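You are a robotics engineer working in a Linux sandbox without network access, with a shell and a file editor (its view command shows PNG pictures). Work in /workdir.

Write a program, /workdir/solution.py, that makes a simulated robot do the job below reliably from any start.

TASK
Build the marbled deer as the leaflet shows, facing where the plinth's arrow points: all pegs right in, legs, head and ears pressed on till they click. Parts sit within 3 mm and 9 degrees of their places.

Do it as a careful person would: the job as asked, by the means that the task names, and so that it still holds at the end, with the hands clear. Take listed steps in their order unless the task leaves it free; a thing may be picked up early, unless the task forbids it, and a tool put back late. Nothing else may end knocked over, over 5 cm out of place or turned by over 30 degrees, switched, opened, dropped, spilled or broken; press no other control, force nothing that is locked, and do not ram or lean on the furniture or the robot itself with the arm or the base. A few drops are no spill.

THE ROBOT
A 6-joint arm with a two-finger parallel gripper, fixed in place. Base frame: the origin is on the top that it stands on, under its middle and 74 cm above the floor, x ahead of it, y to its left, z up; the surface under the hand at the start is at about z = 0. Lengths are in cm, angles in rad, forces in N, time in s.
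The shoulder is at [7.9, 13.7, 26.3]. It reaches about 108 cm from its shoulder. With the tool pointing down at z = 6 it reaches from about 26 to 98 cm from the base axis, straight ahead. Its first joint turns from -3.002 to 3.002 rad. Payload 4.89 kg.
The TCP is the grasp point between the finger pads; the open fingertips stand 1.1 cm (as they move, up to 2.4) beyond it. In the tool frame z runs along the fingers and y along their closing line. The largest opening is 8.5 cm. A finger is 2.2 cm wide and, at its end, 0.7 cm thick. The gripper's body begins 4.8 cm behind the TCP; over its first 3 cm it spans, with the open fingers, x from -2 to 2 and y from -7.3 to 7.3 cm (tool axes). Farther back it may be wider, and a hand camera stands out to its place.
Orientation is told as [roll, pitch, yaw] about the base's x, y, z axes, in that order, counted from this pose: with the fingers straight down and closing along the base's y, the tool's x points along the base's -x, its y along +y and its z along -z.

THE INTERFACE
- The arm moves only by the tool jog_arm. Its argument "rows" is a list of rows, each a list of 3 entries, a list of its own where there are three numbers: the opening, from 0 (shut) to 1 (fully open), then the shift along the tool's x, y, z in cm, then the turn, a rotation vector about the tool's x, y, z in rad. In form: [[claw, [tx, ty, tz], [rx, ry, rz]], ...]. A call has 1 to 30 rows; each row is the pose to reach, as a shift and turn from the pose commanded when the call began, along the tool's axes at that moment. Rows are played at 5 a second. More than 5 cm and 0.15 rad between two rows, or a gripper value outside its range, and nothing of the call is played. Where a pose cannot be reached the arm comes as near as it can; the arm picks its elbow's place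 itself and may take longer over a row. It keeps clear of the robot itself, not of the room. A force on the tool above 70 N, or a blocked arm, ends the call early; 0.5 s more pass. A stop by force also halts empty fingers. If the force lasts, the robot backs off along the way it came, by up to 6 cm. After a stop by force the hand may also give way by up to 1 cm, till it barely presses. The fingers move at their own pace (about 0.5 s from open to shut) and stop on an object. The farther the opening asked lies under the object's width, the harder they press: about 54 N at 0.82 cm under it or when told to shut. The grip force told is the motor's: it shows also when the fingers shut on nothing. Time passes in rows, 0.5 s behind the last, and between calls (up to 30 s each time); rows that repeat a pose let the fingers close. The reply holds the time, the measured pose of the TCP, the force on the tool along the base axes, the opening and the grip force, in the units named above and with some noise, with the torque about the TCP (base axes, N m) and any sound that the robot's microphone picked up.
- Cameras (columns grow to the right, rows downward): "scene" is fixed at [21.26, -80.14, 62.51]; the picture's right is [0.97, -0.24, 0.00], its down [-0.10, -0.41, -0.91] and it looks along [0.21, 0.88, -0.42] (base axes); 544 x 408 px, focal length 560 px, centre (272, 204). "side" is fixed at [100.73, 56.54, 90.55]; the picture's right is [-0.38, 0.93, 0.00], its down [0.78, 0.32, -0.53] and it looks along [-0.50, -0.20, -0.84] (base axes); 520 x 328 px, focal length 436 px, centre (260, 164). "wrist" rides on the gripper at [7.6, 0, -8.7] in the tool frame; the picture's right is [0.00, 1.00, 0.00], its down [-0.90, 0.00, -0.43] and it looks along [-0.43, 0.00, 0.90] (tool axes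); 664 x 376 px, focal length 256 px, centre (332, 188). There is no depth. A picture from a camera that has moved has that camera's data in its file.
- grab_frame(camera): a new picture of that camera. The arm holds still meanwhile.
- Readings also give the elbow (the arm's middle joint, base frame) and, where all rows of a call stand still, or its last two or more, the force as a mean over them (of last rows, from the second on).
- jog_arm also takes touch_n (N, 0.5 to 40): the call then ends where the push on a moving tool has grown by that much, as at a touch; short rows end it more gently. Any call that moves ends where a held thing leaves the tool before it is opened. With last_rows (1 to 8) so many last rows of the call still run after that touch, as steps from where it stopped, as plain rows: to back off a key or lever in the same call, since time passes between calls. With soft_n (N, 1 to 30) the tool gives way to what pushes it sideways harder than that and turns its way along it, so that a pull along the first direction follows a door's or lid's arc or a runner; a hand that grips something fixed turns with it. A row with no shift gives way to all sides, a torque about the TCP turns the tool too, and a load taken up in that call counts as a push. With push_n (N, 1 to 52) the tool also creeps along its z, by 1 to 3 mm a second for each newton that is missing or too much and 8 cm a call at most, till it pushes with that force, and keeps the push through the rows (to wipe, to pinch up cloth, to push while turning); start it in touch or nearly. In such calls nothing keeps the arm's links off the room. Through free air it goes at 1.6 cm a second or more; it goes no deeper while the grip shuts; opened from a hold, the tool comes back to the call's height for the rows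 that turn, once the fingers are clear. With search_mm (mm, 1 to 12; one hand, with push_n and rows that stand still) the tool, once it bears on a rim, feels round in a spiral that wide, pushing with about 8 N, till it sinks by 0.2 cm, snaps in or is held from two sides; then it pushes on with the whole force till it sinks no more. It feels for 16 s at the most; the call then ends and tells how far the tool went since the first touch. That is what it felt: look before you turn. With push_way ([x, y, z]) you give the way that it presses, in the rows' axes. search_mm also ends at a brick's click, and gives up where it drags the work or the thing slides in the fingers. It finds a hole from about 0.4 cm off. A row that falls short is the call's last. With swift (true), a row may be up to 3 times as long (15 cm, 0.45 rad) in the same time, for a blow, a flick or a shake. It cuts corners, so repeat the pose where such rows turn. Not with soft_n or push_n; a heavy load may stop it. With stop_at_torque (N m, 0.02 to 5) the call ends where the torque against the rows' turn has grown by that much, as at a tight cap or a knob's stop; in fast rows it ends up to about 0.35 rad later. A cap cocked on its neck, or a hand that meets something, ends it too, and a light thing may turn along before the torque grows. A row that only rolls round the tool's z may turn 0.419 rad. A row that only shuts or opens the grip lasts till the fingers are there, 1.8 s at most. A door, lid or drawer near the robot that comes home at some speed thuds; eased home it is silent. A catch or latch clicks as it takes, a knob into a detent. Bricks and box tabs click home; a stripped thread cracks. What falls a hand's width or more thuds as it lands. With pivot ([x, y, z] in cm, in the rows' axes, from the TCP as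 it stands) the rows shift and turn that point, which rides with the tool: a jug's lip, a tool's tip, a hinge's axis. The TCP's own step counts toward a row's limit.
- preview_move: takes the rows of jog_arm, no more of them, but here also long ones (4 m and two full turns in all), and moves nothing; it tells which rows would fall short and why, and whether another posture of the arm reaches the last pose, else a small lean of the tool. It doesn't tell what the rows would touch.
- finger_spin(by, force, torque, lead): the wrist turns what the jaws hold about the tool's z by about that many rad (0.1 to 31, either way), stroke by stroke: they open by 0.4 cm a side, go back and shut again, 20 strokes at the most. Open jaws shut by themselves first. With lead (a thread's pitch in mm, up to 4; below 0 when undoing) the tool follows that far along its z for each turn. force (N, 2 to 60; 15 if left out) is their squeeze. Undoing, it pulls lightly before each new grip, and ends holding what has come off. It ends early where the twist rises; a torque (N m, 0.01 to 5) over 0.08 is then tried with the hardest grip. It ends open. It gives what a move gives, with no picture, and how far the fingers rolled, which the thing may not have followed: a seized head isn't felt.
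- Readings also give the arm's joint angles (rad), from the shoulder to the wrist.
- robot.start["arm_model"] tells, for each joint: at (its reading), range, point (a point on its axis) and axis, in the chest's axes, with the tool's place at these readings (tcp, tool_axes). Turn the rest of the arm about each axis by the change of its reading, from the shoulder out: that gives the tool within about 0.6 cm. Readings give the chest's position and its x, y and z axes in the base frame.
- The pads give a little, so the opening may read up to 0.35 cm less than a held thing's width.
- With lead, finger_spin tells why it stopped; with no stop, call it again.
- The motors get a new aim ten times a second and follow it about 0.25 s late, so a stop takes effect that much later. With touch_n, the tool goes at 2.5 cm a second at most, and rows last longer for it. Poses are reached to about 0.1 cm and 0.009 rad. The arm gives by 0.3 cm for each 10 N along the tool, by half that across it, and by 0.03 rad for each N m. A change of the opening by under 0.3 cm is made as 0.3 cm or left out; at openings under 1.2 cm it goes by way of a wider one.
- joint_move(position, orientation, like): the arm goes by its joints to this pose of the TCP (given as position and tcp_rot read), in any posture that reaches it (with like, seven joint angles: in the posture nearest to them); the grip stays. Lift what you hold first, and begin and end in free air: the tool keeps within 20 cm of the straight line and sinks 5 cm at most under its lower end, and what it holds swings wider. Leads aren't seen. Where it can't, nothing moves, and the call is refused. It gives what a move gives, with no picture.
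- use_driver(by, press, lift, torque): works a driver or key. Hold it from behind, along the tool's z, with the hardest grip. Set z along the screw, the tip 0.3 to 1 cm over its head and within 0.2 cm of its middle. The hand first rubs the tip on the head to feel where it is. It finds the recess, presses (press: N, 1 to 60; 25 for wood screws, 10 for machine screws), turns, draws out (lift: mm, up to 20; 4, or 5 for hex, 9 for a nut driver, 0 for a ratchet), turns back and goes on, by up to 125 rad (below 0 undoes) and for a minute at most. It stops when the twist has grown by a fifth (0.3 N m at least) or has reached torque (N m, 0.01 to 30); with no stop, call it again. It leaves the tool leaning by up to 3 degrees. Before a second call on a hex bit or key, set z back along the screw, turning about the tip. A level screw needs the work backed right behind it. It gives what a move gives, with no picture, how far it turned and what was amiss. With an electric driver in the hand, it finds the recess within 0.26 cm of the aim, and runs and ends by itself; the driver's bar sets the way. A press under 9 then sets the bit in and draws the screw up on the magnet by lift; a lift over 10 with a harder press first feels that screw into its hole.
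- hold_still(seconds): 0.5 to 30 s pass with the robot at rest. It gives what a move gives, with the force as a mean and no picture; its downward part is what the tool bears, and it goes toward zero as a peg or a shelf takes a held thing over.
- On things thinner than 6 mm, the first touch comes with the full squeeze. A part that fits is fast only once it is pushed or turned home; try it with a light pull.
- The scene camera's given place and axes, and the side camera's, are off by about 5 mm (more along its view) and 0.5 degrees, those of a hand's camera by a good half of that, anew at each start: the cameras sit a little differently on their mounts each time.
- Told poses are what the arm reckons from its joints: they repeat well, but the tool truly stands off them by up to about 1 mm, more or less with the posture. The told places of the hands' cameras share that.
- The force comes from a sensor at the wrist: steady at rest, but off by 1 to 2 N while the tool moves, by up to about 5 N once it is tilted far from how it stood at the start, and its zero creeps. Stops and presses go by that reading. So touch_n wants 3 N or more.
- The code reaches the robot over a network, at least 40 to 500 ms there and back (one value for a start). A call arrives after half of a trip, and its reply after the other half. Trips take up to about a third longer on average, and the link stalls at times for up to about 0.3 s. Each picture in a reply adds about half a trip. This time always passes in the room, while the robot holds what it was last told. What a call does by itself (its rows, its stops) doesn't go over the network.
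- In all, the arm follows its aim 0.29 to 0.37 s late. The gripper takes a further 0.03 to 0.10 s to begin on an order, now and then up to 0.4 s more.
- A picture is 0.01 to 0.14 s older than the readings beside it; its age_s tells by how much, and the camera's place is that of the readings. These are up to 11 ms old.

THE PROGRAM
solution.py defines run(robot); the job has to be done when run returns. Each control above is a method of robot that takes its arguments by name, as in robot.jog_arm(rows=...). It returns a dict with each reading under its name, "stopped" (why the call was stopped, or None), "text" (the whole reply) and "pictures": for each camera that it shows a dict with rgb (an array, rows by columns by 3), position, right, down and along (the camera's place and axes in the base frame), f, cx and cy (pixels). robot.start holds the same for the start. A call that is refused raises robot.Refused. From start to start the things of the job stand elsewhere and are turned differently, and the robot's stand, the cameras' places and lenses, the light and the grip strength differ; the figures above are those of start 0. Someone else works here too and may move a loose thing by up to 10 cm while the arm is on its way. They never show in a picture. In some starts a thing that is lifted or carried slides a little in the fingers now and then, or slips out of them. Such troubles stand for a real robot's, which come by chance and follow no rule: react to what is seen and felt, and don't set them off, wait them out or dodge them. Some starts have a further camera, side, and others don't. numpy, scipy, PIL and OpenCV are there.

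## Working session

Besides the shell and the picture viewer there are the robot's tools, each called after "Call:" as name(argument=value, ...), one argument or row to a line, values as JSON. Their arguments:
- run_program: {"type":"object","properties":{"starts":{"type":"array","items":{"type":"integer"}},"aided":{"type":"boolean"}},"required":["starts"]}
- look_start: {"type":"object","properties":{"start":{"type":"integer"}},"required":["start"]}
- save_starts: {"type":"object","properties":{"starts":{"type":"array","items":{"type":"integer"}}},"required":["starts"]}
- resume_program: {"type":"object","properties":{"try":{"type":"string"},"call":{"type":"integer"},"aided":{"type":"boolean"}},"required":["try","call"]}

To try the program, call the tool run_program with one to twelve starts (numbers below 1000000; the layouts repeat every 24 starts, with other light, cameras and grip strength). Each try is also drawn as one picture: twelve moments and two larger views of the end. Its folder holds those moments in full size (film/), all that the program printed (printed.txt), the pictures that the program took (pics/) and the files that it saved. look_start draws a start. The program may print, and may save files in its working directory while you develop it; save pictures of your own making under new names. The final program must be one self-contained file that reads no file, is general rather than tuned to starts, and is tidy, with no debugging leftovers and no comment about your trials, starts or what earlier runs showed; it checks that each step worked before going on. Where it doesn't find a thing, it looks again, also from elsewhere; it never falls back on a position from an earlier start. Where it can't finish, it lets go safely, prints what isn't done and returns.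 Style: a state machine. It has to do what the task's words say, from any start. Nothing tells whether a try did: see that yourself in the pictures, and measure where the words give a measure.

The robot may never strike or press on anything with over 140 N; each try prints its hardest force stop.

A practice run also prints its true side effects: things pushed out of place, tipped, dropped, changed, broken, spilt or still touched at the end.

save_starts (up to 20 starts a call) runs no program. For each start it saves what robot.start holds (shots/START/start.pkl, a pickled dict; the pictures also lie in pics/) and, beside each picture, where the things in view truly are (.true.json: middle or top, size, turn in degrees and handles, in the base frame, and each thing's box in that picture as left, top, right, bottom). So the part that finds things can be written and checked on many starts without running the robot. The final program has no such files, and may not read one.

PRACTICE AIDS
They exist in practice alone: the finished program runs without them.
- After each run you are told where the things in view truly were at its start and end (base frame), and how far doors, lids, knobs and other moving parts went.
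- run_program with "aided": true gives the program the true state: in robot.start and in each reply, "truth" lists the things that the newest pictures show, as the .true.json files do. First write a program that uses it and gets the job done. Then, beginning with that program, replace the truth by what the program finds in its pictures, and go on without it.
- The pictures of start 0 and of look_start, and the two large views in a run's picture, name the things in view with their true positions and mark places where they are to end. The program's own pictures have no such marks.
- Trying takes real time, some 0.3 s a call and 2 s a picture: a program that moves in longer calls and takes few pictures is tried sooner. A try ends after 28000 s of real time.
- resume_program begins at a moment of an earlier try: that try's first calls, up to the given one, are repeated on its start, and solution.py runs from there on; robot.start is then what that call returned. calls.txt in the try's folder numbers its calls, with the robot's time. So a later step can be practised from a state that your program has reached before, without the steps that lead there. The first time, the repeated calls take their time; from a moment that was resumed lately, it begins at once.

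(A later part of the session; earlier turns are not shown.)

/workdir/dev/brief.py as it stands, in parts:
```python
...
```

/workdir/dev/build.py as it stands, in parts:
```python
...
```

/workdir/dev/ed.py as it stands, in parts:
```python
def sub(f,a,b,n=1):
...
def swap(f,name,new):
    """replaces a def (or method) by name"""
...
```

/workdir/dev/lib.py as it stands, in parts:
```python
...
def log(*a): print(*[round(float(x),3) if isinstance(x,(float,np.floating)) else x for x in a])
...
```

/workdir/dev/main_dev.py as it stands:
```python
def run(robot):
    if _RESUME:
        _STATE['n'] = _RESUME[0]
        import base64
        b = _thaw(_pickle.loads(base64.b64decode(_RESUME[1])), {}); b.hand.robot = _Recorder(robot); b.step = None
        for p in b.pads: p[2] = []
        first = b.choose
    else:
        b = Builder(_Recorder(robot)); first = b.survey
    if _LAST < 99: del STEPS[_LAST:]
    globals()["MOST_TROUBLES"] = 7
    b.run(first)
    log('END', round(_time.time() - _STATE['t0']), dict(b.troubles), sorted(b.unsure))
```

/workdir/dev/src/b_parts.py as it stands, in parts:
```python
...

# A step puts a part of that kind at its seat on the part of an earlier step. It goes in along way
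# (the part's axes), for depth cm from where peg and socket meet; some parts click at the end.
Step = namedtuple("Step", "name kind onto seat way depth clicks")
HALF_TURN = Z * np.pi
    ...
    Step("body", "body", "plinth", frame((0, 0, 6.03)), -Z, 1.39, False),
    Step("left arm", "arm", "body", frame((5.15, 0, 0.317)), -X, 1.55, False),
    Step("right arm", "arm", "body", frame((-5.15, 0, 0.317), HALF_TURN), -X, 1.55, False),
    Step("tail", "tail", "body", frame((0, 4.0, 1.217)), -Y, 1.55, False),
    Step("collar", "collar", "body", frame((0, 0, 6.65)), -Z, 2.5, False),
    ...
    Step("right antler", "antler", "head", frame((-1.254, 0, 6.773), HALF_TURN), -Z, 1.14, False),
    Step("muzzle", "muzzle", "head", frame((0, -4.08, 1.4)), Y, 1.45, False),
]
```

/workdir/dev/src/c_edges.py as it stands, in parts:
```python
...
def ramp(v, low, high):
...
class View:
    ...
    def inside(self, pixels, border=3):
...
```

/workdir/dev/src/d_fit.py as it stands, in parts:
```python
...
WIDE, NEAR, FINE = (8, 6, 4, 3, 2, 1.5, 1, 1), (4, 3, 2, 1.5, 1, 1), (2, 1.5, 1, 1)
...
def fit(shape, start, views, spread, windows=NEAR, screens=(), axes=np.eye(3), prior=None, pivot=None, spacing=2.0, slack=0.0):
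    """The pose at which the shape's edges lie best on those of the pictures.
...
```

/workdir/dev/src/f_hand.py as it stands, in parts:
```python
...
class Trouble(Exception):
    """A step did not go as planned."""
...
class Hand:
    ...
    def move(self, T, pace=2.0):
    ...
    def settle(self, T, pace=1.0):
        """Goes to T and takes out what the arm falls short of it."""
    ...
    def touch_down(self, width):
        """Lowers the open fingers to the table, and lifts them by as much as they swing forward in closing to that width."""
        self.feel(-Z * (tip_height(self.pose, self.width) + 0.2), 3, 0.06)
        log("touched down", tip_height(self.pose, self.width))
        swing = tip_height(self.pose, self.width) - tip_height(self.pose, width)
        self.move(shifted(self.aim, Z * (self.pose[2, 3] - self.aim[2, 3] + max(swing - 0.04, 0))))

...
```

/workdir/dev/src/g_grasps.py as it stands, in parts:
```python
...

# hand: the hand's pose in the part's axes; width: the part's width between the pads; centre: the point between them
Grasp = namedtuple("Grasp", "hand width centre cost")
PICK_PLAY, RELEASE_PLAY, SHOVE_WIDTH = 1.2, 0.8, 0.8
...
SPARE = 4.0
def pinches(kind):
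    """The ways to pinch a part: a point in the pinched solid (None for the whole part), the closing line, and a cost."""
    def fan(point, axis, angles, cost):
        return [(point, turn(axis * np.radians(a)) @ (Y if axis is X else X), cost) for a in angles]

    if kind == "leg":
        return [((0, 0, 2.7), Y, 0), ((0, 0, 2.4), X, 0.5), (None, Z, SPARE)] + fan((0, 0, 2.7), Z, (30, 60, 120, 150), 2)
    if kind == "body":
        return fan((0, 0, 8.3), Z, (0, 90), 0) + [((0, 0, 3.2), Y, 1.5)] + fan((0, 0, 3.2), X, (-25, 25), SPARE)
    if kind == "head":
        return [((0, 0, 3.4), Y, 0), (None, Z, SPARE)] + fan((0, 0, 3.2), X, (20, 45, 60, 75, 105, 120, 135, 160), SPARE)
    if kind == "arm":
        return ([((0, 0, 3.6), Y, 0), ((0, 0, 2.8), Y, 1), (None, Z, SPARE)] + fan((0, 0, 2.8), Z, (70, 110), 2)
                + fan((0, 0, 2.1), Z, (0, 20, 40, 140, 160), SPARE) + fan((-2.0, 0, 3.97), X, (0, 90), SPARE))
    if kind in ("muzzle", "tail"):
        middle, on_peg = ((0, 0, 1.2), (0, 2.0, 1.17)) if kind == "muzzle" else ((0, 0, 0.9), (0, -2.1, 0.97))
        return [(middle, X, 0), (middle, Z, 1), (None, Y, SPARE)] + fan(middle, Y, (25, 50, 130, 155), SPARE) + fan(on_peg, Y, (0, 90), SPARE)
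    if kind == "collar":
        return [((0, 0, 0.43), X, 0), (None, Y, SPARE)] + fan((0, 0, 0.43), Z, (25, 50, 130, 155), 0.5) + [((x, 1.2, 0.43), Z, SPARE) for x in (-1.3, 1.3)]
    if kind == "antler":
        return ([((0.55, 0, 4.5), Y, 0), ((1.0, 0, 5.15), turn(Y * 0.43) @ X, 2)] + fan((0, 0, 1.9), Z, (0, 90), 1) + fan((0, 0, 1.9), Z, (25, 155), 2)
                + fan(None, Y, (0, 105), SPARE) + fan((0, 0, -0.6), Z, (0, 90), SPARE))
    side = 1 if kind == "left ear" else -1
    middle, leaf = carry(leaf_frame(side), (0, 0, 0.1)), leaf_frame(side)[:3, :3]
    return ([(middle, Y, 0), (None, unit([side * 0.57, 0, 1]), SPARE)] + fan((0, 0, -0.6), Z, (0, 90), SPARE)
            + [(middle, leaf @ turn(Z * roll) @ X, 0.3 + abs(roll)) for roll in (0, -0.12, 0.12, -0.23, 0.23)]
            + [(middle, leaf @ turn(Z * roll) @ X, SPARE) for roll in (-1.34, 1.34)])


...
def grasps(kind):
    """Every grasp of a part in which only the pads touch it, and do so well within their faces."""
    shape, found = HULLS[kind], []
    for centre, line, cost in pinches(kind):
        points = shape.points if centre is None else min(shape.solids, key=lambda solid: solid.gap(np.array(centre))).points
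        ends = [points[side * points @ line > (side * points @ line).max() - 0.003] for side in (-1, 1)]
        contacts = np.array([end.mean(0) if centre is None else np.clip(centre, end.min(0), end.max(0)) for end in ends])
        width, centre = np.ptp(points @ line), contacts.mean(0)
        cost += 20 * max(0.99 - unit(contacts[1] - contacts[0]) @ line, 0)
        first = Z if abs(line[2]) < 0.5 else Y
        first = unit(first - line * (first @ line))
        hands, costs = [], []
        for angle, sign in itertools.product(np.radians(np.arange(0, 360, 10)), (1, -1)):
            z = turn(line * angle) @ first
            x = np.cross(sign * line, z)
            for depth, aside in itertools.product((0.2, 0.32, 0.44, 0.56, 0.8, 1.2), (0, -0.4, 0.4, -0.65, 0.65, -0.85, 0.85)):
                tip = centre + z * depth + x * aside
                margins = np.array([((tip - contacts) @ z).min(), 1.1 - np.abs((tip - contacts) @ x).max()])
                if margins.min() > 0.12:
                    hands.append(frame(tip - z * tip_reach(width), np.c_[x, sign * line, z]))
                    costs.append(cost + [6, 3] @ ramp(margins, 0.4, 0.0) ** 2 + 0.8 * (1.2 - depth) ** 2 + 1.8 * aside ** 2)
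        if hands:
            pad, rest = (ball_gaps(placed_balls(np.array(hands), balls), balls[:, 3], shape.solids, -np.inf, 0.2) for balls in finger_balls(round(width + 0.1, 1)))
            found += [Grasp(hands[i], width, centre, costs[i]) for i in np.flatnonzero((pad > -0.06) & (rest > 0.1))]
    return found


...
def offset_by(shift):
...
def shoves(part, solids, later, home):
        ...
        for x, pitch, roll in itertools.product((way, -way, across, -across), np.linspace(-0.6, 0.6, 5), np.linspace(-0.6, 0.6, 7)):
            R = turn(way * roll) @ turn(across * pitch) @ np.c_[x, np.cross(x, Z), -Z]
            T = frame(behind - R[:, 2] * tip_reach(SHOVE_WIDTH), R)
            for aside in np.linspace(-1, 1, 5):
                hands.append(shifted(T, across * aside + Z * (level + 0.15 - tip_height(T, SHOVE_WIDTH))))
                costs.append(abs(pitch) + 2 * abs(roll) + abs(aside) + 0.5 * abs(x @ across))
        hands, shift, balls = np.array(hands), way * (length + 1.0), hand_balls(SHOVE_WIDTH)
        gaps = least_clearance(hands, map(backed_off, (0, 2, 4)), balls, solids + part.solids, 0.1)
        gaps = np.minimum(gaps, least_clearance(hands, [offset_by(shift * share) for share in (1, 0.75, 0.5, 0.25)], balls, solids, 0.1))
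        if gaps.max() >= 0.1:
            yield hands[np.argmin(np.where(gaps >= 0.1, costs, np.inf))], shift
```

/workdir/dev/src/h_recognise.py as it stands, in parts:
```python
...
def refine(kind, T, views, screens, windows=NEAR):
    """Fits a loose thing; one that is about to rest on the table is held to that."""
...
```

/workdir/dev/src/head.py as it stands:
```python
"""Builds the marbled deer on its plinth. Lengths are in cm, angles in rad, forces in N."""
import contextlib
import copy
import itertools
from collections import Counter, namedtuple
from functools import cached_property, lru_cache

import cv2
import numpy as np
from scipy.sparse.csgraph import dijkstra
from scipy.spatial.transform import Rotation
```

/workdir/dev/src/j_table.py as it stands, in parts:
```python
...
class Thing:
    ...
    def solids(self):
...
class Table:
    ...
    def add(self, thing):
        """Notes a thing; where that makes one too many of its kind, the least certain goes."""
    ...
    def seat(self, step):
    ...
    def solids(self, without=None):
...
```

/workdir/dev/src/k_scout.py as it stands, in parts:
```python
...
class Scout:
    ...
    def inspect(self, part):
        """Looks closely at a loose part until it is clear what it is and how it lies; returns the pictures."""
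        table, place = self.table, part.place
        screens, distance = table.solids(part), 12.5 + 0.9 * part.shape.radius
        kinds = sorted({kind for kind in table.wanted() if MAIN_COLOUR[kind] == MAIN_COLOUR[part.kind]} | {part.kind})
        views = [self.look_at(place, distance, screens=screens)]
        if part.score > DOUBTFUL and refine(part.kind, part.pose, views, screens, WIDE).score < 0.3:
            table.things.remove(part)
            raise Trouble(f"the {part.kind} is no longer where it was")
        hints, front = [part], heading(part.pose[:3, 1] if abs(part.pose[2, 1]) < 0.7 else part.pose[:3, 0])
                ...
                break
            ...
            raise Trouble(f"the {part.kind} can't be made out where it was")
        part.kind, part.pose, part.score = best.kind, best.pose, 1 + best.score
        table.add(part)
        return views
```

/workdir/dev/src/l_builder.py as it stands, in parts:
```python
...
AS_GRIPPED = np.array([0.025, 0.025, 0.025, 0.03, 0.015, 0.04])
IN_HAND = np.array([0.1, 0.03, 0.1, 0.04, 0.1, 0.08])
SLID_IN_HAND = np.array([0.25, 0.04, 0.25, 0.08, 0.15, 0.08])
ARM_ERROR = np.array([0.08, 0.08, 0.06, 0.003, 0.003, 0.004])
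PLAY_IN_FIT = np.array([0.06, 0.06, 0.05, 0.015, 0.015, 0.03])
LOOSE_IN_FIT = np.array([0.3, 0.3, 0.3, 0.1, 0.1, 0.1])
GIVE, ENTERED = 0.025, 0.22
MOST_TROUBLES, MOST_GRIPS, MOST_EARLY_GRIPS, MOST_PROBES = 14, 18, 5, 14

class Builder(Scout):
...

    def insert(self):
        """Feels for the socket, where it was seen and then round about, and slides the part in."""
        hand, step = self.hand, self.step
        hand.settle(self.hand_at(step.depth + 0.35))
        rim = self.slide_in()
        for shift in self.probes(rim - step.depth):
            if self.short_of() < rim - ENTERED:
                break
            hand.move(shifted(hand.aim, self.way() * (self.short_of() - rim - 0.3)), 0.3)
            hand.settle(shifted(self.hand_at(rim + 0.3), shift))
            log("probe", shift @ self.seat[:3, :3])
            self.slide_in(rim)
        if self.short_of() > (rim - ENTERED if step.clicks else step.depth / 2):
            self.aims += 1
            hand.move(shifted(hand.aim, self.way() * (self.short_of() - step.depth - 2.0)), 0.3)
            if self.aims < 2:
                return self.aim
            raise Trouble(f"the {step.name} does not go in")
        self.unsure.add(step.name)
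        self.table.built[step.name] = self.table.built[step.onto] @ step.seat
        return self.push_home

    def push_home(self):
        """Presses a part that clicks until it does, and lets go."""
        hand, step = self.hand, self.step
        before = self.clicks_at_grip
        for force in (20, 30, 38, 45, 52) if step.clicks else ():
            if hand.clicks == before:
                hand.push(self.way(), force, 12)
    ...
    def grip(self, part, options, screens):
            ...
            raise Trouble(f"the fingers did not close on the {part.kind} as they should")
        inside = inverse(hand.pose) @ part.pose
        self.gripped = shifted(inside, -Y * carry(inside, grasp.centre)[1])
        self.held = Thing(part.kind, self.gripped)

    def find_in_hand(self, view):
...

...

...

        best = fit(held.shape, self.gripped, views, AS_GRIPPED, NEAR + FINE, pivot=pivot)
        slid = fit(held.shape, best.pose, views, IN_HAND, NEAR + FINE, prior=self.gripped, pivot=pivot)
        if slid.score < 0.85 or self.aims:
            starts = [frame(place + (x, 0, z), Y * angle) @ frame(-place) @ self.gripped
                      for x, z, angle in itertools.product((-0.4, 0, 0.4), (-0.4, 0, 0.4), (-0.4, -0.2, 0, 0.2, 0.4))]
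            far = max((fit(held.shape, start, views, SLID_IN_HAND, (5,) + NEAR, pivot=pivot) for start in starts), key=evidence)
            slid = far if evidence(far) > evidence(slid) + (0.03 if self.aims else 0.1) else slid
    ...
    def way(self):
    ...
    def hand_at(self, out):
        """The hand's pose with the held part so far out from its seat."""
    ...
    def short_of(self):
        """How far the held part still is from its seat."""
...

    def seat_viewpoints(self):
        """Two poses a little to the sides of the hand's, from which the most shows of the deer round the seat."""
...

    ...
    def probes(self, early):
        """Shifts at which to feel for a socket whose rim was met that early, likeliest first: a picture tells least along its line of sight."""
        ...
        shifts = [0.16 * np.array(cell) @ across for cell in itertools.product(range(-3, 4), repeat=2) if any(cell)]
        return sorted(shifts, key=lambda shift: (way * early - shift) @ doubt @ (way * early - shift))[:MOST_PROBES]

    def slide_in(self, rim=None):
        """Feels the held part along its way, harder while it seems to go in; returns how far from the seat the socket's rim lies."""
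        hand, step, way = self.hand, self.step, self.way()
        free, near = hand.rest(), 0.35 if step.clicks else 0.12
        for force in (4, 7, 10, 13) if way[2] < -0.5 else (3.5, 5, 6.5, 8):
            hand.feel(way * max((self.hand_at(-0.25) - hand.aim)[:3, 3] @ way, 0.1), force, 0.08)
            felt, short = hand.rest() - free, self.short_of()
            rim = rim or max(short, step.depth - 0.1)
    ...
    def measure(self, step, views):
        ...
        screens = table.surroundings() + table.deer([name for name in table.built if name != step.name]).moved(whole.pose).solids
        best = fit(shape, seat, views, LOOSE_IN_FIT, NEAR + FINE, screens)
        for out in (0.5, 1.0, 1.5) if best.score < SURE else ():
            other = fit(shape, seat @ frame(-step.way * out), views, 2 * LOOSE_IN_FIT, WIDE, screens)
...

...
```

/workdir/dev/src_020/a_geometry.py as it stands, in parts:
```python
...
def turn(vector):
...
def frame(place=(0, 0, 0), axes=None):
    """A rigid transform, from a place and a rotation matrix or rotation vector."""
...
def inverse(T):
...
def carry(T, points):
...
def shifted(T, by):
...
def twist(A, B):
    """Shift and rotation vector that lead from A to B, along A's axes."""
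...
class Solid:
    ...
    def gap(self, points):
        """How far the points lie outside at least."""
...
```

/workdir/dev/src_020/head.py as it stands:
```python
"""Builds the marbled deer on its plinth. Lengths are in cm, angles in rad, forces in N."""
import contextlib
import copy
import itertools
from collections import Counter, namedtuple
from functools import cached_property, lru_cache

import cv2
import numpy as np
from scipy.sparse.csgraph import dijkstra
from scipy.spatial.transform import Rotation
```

```bash
cd /workdir; cat > /tmp/e7.py <<'E'
from ed import *
sub('g','''# hand: the hand's pose in the part's axes; width: the part's width between the pads; centre: the point between them
Grasp = namedtuple("Grasp", "hand width centre cost")''','''# hand: the hand's pose in the part's axes; width: the part's width between the pads; centre: the point between them;
# flush: whether the pads lie on flat faces
Grasp = namedtuple("Grasp", "hand width centre flush cost")''')
sub('g','''        return fan((0, 0, 8.3), Z, (0, 90), 0) + [((0, 0, 3.2), Y, 1.5)] + fan((0, 0, 3.2), X, (-25, 25), SPARE)''',
'''        return [((0, 0, 8.3), X, 0), ((0, 0, 8.3), Y, 1.5), ((0, 0, 3.2), Y, 2.5)] + fan((0, 0, 3.2), X, (-25, 25), SPARE)''')
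sub('g','''        width, centre = np.ptp(points @ line), contacts.mean(0)
''','''        width, centre = np.ptp(points @ line), contacts.mean(0)
        flush = all(np.median(np.ptp(end, axis=0)) > 0.6 and len(end) < 6 for end in ends)
''')
sub('g','Grasp(hands[i], width, centre, costs[i])','Grasp(hands[i], width, centre, flush, costs[i])')
sub('g','[offset_by(shift * share) for share in (1, 0.75, 0.5, 0.25)], balls, solids, 0.1))','[offset_by(shift * share) for share in np.linspace(1, 0, 2 * length + 2)], balls, solids, 0.1))')
sub('g','''            yield hands[np.argmin(np.where(gaps >= 0.1, costs, np.inf))], shift''','''            yield hands[np.argmin(np.where(gaps >= 0.1, costs + 2 * ramp(gaps, 0.6, 0.1), np.inf))], shift''')
sub('f','max(swing - 0.04, 0)','swing + 0.03')
sub('l','''        inside = inverse(hand.pose) @ part.pose
        self.gripped = shifted(inside, -Y * carry(inside, grasp.centre)[1])
''','''        inside = inverse(hand.pose) @ part.pose
        squaring = np.cross(inside[:3, :3] @ grasp.hand[:3, 1], Y) * grasp.flush
        self.gripped = frame(carry(inside, grasp.centre) * [1, 0, 1], turn(squaring) @ inside[:3, :3]) @ frame(-grasp.centre)
''')
sub('l','''        best = fit(held.shape, self.gripped, views, AS_GRIPPED, NEAR + FINE, pivot=pivot)
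        slid = fit(held.shape, best.pose, views, IN_HAND, NEAR + FINE, prior=self.gripped, pivot=pivot)
''','''        hold = FLUSH if self.grasp.flush else 1
        best = fit(held.shape, self.gripped, views, AS_GRIPPED * hold, NEAR + FINE, pivot=pivot)
        slid = fit(held.shape, best.pose, views, IN_HAND * hold, NEAR + FINE, prior=self.gripped, pivot=pivot)
''')
sub('l','views, SLID_IN_HAND, (5,) + NEAR','views, SLID_IN_HAND * hold, (5,) + NEAR')
sub('l','ARM_ERROR = ','FLUSH = np.array([1, 1.6, 1, 0.1, 1, 0.1])\nARM_ERROR = ')
swap('l','insert','''
    def insert(self):
        """Feels for the socket, where it was seen and then round about, and works the part in where it catches."""
        hand, step = self.hand, self.step
        hand.settle(self.hand_at(step.depth + 0.35))
        rim = self.slide_in()
        shifts, deepest, wiggles = self.probes(rim - step.depth), self.short_of(), self.wiggles()
        for _ in range(MOST_PROBES):
            if self.is_in(rim):
                break
            hand.move(self.drawn_back(hand.aim, rim + 0.3), 0.3)
            pose = wiggles.pop(0) if wiggles and deepest < rim - CAUGHT else shifted(self.hand_at(0), shifts.pop(0))
            log("probe", twist(self.seat, self.drawn_back(pose, 0) @ self.held.pose).round(2))
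            hand.settle(self.drawn_back(pose, rim + 0.3))
            self.slide_in(rim)
            rim = max(rim, self.short_of())
            if self.short_of() < deepest - CAUGHT:
                deepest, wiggles = self.short_of(), self.wiggles()
        if not self.is_in(rim):
            self.aims += 1
            hand.move(self.drawn_back(hand.aim, step.depth + 2.0), 0.3)
            if self.aims < 2:
                return self.aim
            raise Trouble(f"the {step.name} does not go in")
        self.unsure.add(step.name)
        self.table.built[step.name] = self.table.built[step.onto] @ step.seat
        return self.push_home
''')
sub('l','''    def seat_viewpoints(self):''','''    def is_in(self, rim):
        """Whether the held part is so far past the socket's rim that only a push is wanting."""
        return self.short_of() < (rim - ENTERED if self.step.clicks else self.step.depth / 2)

    def drawn_back(self, pose, out):
        """A pose of the hand, shifted along the way until the held part is so far out from its seat."""
        return shifted(pose, self.way() * ((self.hand_at(out) - pose)[:3, 3] @ self.way()))

    def seat_viewpoints(self):''')
sub('l','''        return sorted(shifts, key=lambda shift: (way * early - shift) @ doubt @ (way * early - shift))[:MOST_PROBES]
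''','''        return sorted(shifts, key=lambda shift: (way * early - shift) @ doubt @ (way * early - shift))

    def wiggles(self):
        """The hand's pose, turned a little about the peg or shifted a little across it."""
        step, part = self.step, self.hand.pose @ self.held.pose
        turns = [frame(step.peg, step.way * angle) @ frame(-step.peg) for angle in (0.04, -0.04, 0.08, -0.08)]
        shifts = [frame(side * axis) for axis in np.eye(3)[np.abs(step.way) < 0.5] for side in (0.1, -0.1)]
        return [part @ move @ inverse(self.held.pose) for move in turns[:2] + shifts + turns[2:]]
''')
sub('l','GIVE, ENTERED = 0.025, 0.22','GIVE, CAUGHT, ENTERED = 0.025, 0.07, 0.22')
sub('l','14, 18, 5, 14','14, 18, 5, 18')
sub('l','''        best = fit(shape, seat, views, LOOSE_IN_FIT, NEAR + FINE, screens)
''','''        best = fit(shape, seat, views, PLAY_IN_FIT if step.clicks and step.name not in self.unsure else LOOSE_IN_FIT, NEAR + FINE, screens)
''')
sub('b','''# A step puts a part of that kind at its seat on the part of an earlier step. It goes in along way
# (the part's axes), for depth cm from where peg and socket meet; some parts click at the end.
Step = namedtuple("Step", "name kind onto seat way depth clicks")''','''# A step puts a part of that kind at its seat on the part of an earlier step. It goes in along way, on a line
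# through peg (both in the part's axes), for depth cm from where peg and socket meet; some parts click at the end.
Step = namedtuple("Step", "name kind onto seat way depth clicks peg", defaults=[0 * Z])''')
sub('b','-X, 1.55, False)','-X, 1.55, False, 3.974 * Z)',2)
sub('b','-Y, 1.55, False)','-Y, 1.55, False, 0.985 * Z)')
sub('b','Y, 1.45, False)','Y, 1.45, False, 1.15 * Z)')
sub('k','''        part.kind, part.pose, part.score = best.kind, best.pose, 1 + best.score
        table.add(part)
''','''        part.kind, part.pose, part.score = best.kind, best.pose, 1 + best.score
        table.add(part)
        for thing in table.things:
            if thing is not part and min(solid.gap(part.place) for solid in thing.solids) < 8:
                result = refine(thing.kind, thing.pose, views, table.solids(thing), WIDE)
                log("   next to", thing.kind, result.score, result.seen, twist(thing.pose, result.pose).round(2))
                thing.pose = result.pose if result.score > 0.65 and result.seen > 100 else thing.pose
''')
E
PYTHONPATH=dev python3 /tmp/e7.py; cat > /tmp/r.py <<'E'
exec(open('/workdir/dev/lib.py').read())
for kind in ['leg','body','head','arm','muzzle','tail','collar','left ear','antler']:
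    print(kind,{(tuple(np.abs(g.hand[:3,1]).round(1).tolist()),round(float(g.width),2)) for g in grasps(kind) if g.flush})
E
OMP_NUM_THREADS=1 python3 /tmp/r.py; python3 dev/build.py dev
```

```text
leg set()
body {((1.0, 0.0, 0.0), 1.21), ((0.0, 1.0, 0.0), 1.21)}
head set()
arm {((0.0, 0.0, 1.0), 0.92), ((0.0, 1.0, 0.0), 0.92)}
muzzle {((0.0, 0.0, 1.0), 0.92), ((1.0, 0.0, 0.0), 0.92)}
tail {((0.0, 0.0, 1.0), 0.92), ((1.0, 0.0, 0.0), 0.92)}
collar set()
left ear {((0.0, 1.0, 0.0), 0.72), ((1.0, 0.0, 0.0), 0.72)}
antler {((0.0, 1.0, 0.0), 0.95), ((1.0, 0.0, 0.0), 0.7), ((0.0, 1.0, 0.0), 0.7)}
2613 lines
```

Call:
run_program(
  starts=[120,121,125,126],
)

```text
start 120: the program ran to its end; ended at 1485 s after 719 calls; force stops 0; side effects: none; picture: runs/025_start120/film.png
truly, at the start (base frame, cm): deer plinth middle [49.2, 27.9, 1.6], turned 41.0 degrees; deer body middle [34.5, 24.5, 4.6], turned 49.0 degrees; bell collar middle [15.6, 25.5, 0.6], turned -113.0 degrees; deer antler middle [65.0, 50.0, 4.3], turned 29.0 degrees; deer arm middle [61.7, 62.4, 2.7], turned 164.0 degrees; deer antler middle [69.0, 52.2, 4.3], turned -151.0 degrees; deer arm middle [64.5, 70.8, 2.7], turned 123.0 degrees; deer muzzle middle [60.5, 22.3, 1.3], turned -64.0 degrees; deer tail middle [34.0, 39.6, 1.0], turned 163.0 degrees; deer leg middle [41.9, 16.8, 1.6], turned -49.0 degrees; deer leg middle [33.0, 3.1, 1.6], turned -33.0 degrees; deer head middle [26.3, 16.5, 3.4], turned -89.0 degrees; deer ear middle [58.6, 42.4, 1.0], turned 153.0 degrees; deer ear middle [52.3, 72.7, 0.5], turned 86.0 degrees; leaflet middle [28.0, 55.5, 13.3], turned 47.0 degrees; parts block middle [68.6, 48.2, 1.2], turned 29.0 degrees
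truly, at the end (base frame, cm): deer plinth middle [49.2, 27.9, 1.6], turned 41.0 degrees; deer body middle [49.3, 27.8, 10.6], turned 42.0 degrees; bell collar middle [49.5, 27.5, 13.2], turned 42.0 degrees; deer antler middle [50.8, 29.2, 22.6], turned 42.0 degrees; deer arm middle [52.6, 30.9, 8.9], turned 41.0 degrees; deer antler middle [47.8, 26.5, 22.6], turned -138.0 degrees; deer arm middle [45.9, 25.0, 8.9], turned -139.0 degrees; deer muzzle middle [51.5, 25.4, 16.1], turned 42.0 degrees; deer tail middle [47.1, 30.3, 8.1], turned 42.0 degrees; deer leg middle [51.2, 28.9, 4.5], turned 41.0 degrees; deer leg middle [48.0, 26.1, 4.5], turned 41.0 degrees; deer head middle [49.2, 27.9, 16.9], turned 42.0 degrees; deer ear middle [46.1, 25.1, 21.1], turned 42.0 degrees; deer ear middle [52.4, 30.7, 21.1], turned 40.0 degrees; leaflet middle [28.0, 55.5, 13.3], turned 47.0 degrees
The deer is built.

start 121: the program ran to its end; ended at 1680 s after 845 calls; force stops 0; side effects: none; picture: runs/025_start121/film.png
truly, at the start (base frame, cm): deer plinth middle [22.4, 62.4, 1.6], turned 90.0 degrees; deer body middle [19.4, 49.3, 4.6], turned 74.0 degrees; bell collar middle [28.0, 28.4, 0.6], turned -9.0 degrees; deer antler middle [15.9, 82.3, 4.3], turned 91.0 degrees; deer arm middle [41.5, 74.5, 2.7], turned -78.0 degrees; deer antler middle [15.8, 86.8, 4.3], turned -89.0 degrees; deer arm middle [33.0, 85.3, 2.7], turned -46.0 degrees; deer muzzle middle [40.7, 65.5, 1.3], turned -9.0 degrees; deer tail middle [8.7, 51.1, 1.0], turned -121.0 degrees; deer leg middle [34.6, 54.7, 1.6], turned -30.0 degrees; deer leg middle [34.2, 44.4, 1.6], turned -94.0 degrees; deer head middle [16.7, 29.3, 3.4], turned -168.0 degrees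; deer ear middle [11.8, 67.3, 0.5], turned -86.0 degrees; deer ear middle [-4.8, 95.1, 0.5], turned 20.0 degrees; leaflet middle [-8.6, 60.5, 13.3], turned 82.0 degrees; parts block middle [19.1, 84.6, 1.2], turned 91.0 degrees
truly, at the end (base frame, cm): deer plinth middle [22.4, 62.4, 1.6], turned 90.0 degrees; deer body middle [22.6, 62.4, 10.6], turned 90.0 degrees; bell collar middle [23.0, 62.5, 13.2], turned 90.0 degrees; deer antler middle [22.5, 64.3, 22.7], turned 90.0 degrees; deer arm middle [22.5, 67.0, 8.9], turned 90.0 degrees; deer antler middle [22.4, 60.3, 22.6], turned -91.0 degrees; deer arm middle [22.5, 57.9, 8.9], turned -90.0 degrees; deer muzzle middle [25.8, 62.4, 16.2], turned 88.0 degrees; deer tail middle [19.2, 62.4, 8.1], turned 91.0 degrees; deer leg middle [22.9, 64.6, 4.5], turned 93.0 degrees; deer leg middle [22.9, 60.3, 4.5], turned 88.0 degrees; deer head middle [22.5, 62.4, 16.9], turned 89.0 degrees; deer ear middle [22.4, 58.1, 21.1], turned 89.0 degrees; deer ear middle [22.5, 66.6, 21.2], turned 88.0 degrees; leaflet middle [-8.6, 60.5, 13.3], turned 82.0 degrees
The deer is built.

start 125: the program ran to its end; ended at 2171 s after 1005 calls; force stops 0; side effects: none; picture: runs/025_start125/film.png
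truly, at the start (base frame, cm): deer plinth middle [38.2, -49.1, 1.6], turned -40.0 degrees; deer body middle [26.9, -33.8, 4.6], turned -176.0 degrees; bell collar middle [0.8, -38.9, 0.6], turned -131.0 degrees; deer antler middle [59.9, -60.2, 4.3], turned -48.0 degrees; deer arm middle [48.9, -37.4, 2.7], turned -56.0 degrees; deer antler middle [63.0, -63.6, 4.3], turned 132.0 degrees; deer arm middle [31.1, -64.6, 2.7], turned -95.0 degrees; deer muzzle middle [35.9, -26.6, 1.3], turned -178.0 degrees; deer tail middle [55.1, -77.2, 1.0], turned 156.0 degrees; deer leg middle [20.1, -51.9, 1.6], turned 92.0 degrees; deer leg middle [11.6, -41.3, 1.6], turned 118.0 degrees; deer head middle [19.3, -21.2, 3.4], turned 115.0 degrees; deer ear middle [54.9, -43.3, 0.5], turned -39.0 degrees; deer ear middle [70.3, -66.7, 0.5], turned 170.0 degrees; leaflet middle [60.8, -25.9, 13.3], turned -53.0 degrees
truly, at the end (base frame, cm): deer plinth middle [38.2, -49.1, 1.6], turned -40.0 degrees; deer body middle [38.1, -49.2, 10.6], turned -40.0 degrees; bell collar middle [37.9, -49.5, 13.2], turned -40.0 degrees; deer antler middle [39.7, -50.4, 22.6], turned -42.0 degrees; deer arm middle [41.5, -52.1, 8.9], turned -41.0 degrees; deer antler middle [36.7, -47.8, 22.6], turned 138.0 degrees; deer arm middle [34.7, -46.3, 8.9], turned 140.0 degrees; deer muzzle middle [36.0, -51.6, 16.1], turned -42.0 degrees; deer tail middle [40.4, -46.6, 8.1], turned -43.0 degrees; deer leg middle [39.5, -50.8, 4.5], turned -40.0 degrees; deer leg middle [36.3, -48.1, 4.5], turned -39.0 degrees; deer head middle [38.2, -49.1, 16.9], turned -41.0 degrees; deer ear middle [35.0, -46.4, 21.1], turned -39.0 degrees; deer ear middle [41.4, -51.9, 21.1], turned -42.0 degrees; leaflet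 middle [60.8, -25.9, 13.3], turned -53.0 degrees
left ear: the left ear can't be made out where it was
right leg: the leg is no longer where it was
tail: the tail can't be made out in the fingers
right ear: the fingers did not close on the right ear as they should
The deer is built.

start 126: the program ran to its end; ended at 1540 s after 664 calls; force stops 0; side effects: none; picture: runs/025_start126/film.png
truly, at the start (base frame, cm): deer plinth middle [43.0, 33.5, 1.6], turned 43.0 degrees; deer body middle [25.5, 29.1, 4.6], turned -66.0 degrees; bell collar middle [33.4, -0.4, 0.6], turned 3.0 degrees; deer antler middle [56.1, 52.7, 4.3], turned 28.0 degrees; deer arm middle [52.3, 72.8, 2.7], turned -86.0 degrees; deer antler middle [60.1, 54.8, 4.3], turned -152.0 degrees; deer arm middle [63.1, 34.4, 2.7], turned 95.0 degrees; deer muzzle middle [56.8, 20.2, 1.3], turned -114.0 degrees; deer tail middle [29.9, 39.7, 1.0], turned -131.0 degrees; deer leg middle [39.0, 14.9, 1.6], turned -22.0 degrees; deer leg middle [34.0, 23.5, 1.6], turned -43.0 degrees; deer head middle [17.1, 21.0, 3.4], turned 146.0 degrees; deer ear middle [41.1, 45.8, 0.5], turned 156.0 degrees; deer ear middle [45.4, 65.0, 0.5], turned 15.0 degrees; parts block middle [59.7, 50.9, 1.2], turned 28.0 degrees; leaflet middle [19.5, 52.2, 13.3], turned 52.0 degrees
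truly, at the end (base frame, cm): deer plinth middle [43.0, 33.5, 1.6], turned 43.0 degrees; deer body middle [43.1, 33.5, 10.6], turned 43.0 degrees; bell collar middle [43.4, 33.2, 13.2], turned 44.0 degrees; deer antler middle [44.5, 34.9, 22.6], turned 44.0 degrees; deer arm middle [39.8, 30.5, 8.9], turned -137.0 degrees; deer antler middle [41.6, 32.1, 22.6], turned -136.0 degrees; deer arm middle [46.3, 36.7, 8.9], turned 43.0 degrees; deer muzzle middle [45.4, 31.1, 16.1], turned 44.0 degrees; deer tail middle [40.9, 35.9, 8.1], turned 44.0 degrees; deer leg middle [41.9, 31.7, 4.5], turned 42.0 degrees; deer leg middle [44.9, 34.6, 4.5], turned 44.0 degrees; deer head middle [43.1, 33.5, 16.9], turned 44.0 degrees; deer ear middle [40.0, 30.6, 21.1], turned 44.0 degrees; deer ear middle [46.2, 36.4, 21.1], turned 43.0 degrees
The deer is built.
```

```bash
cd /workdir; PYTHONPATH=dev python3 -c "
from ed import *
sub('g','np.median(np.ptp(end, axis=0)) > 0.6 and len(end) < 6','len(end) == 4 and np.median(np.ptp(end, axis=0)) > 0.6')"; python3 dev/brief.py 025 | cut -c1-900; grep -l "truly" -r runs/025_start120 --include=*.txt; grep -h "next to" runs/025*/log.txt | cut -c1-110 | head -12; grep -h preview runs/025*/log.txt | cut -c1-120 | head -5
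```

```text
025_start120 | rearEARLY@86 | lleg@119 | rleg@162 slid | body@205 | larm@248 | rarm@287 | tail@328 | collar@369 | head@413 | lear@472 stop? | rear@544 | lantler@589 | rantler@625 slid | muzzle@662 | END 1410 {} []
025_start121 | lleg@91 slid probes×1 | rleg@182 | body@226 slid | larm@266 | rarm@304 | tail@345 | collar@387 | head@434 | lear@490 stop? slid stop? | rear@563 stop? stop? stop? stop? | lantler@713 | rantler@749 | muzzle@787 | END 1614 {} []
025_start125 | learEARLY@97 nudge@107 [121 examine the left ear can't be made out where it was] nudge@152 | lleg@165 | rleg@207 [210 examine the leg is no longer where it was] stop? slid | body@291 | larm@331 | rarm@368 | tail@406 [443 aim the tail can't be made out in the fingers] slid slid | collar@552 | head@597 slid | lear@662 stop? stop? slid probes×2 | rear@751 stop? [768 pick the fingers did not close on the right ear as they should] gone right ear stop? probes×1 | lantler@873 | rantler@910 | muzzle@947 slid | END 1988 {'left ear': 1, 'right leg': 1, 'tail': 1, 'right ear': 1} []
025_start126 | lleg@101 | rleg@138 | body@176 | larm@221 | rarm@258 | tail@295 | collar@335 | head@377 | lear@448 stop? slid | rear@490 stop? | lantler@533 | rantler@570 | muzzle@606 | END 1416 {} []
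[93]    next to block 0.98 602.0 [-0.08  0.06  0.06 -0.   -0.    0.  ]
[125]    next to body 0.969 425.0 [ 0.   -0.02 -0.04 -0.   -0.    0.  ]
[211]    next to head 0.94 400.0 [ 0.01 -0.03  0.04 -0.   -0.    0.  ]
[255]    next to arm 0.963 224.0 [ 0.04  0.04 -0.01 -0.    0.   -0.  ]
[595]    next to block 0.936 863.0 [-0.03 -0.01 -0.01 -0.    0.    0.  ]
[595]    next to antler 0.93 224.0 [ 0.02 -0.05 -0.   -0.   -0.    0.02]
[631]    next to block 0.973 802.0 [ 0.   -0.02  0.01 -0.   -0.    0.  ]
[97]    next to leg 0.905 381.0 [-0.03 -0.    0.01  0.   -0.01  0.  ]
[272]    next to muzzle 0.949 190.0 [ 0.   -0.04 -0.08 -0.    0.   -0.  ]
[397]    next to head 0.758 658.0 [-0.03  0.02 -0.02 -0.    0.   -0.  ]
[570]    next to block 0.992 267.0 [ 0.03 -0.02 -0.03  0.    0.   -0.  ]
[719]    next to block 0.932 910.0 [-0.    0.03 -0.02  0.    0.    0.  ]
```

View /workdir/runs/025_start125/film.png

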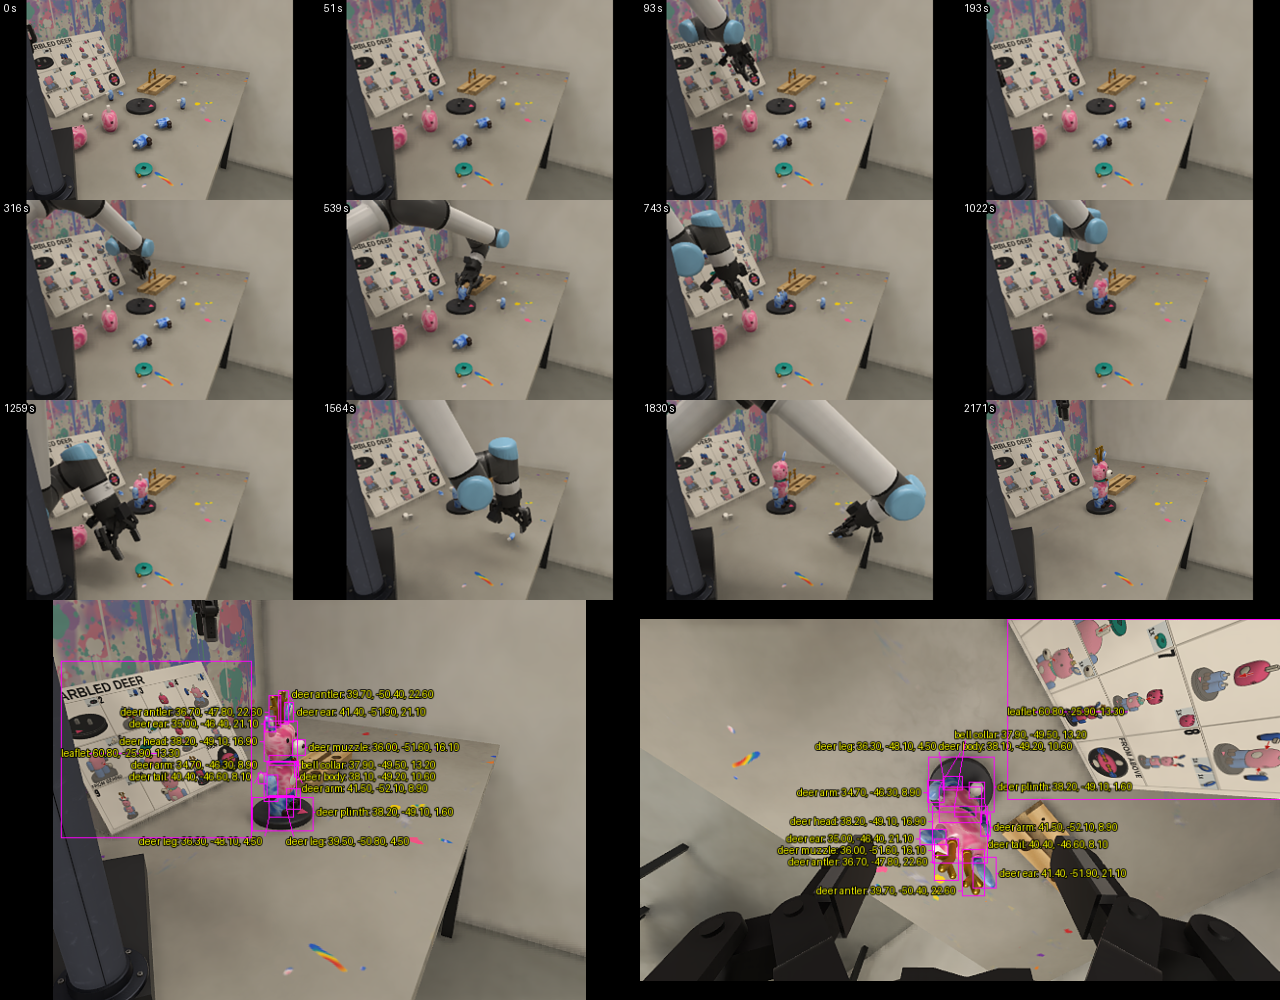

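```bash
cd /workdir; python3 dev/build.py dev; cp -r dev/src dev/src_026
```

```text
2613 lines
```

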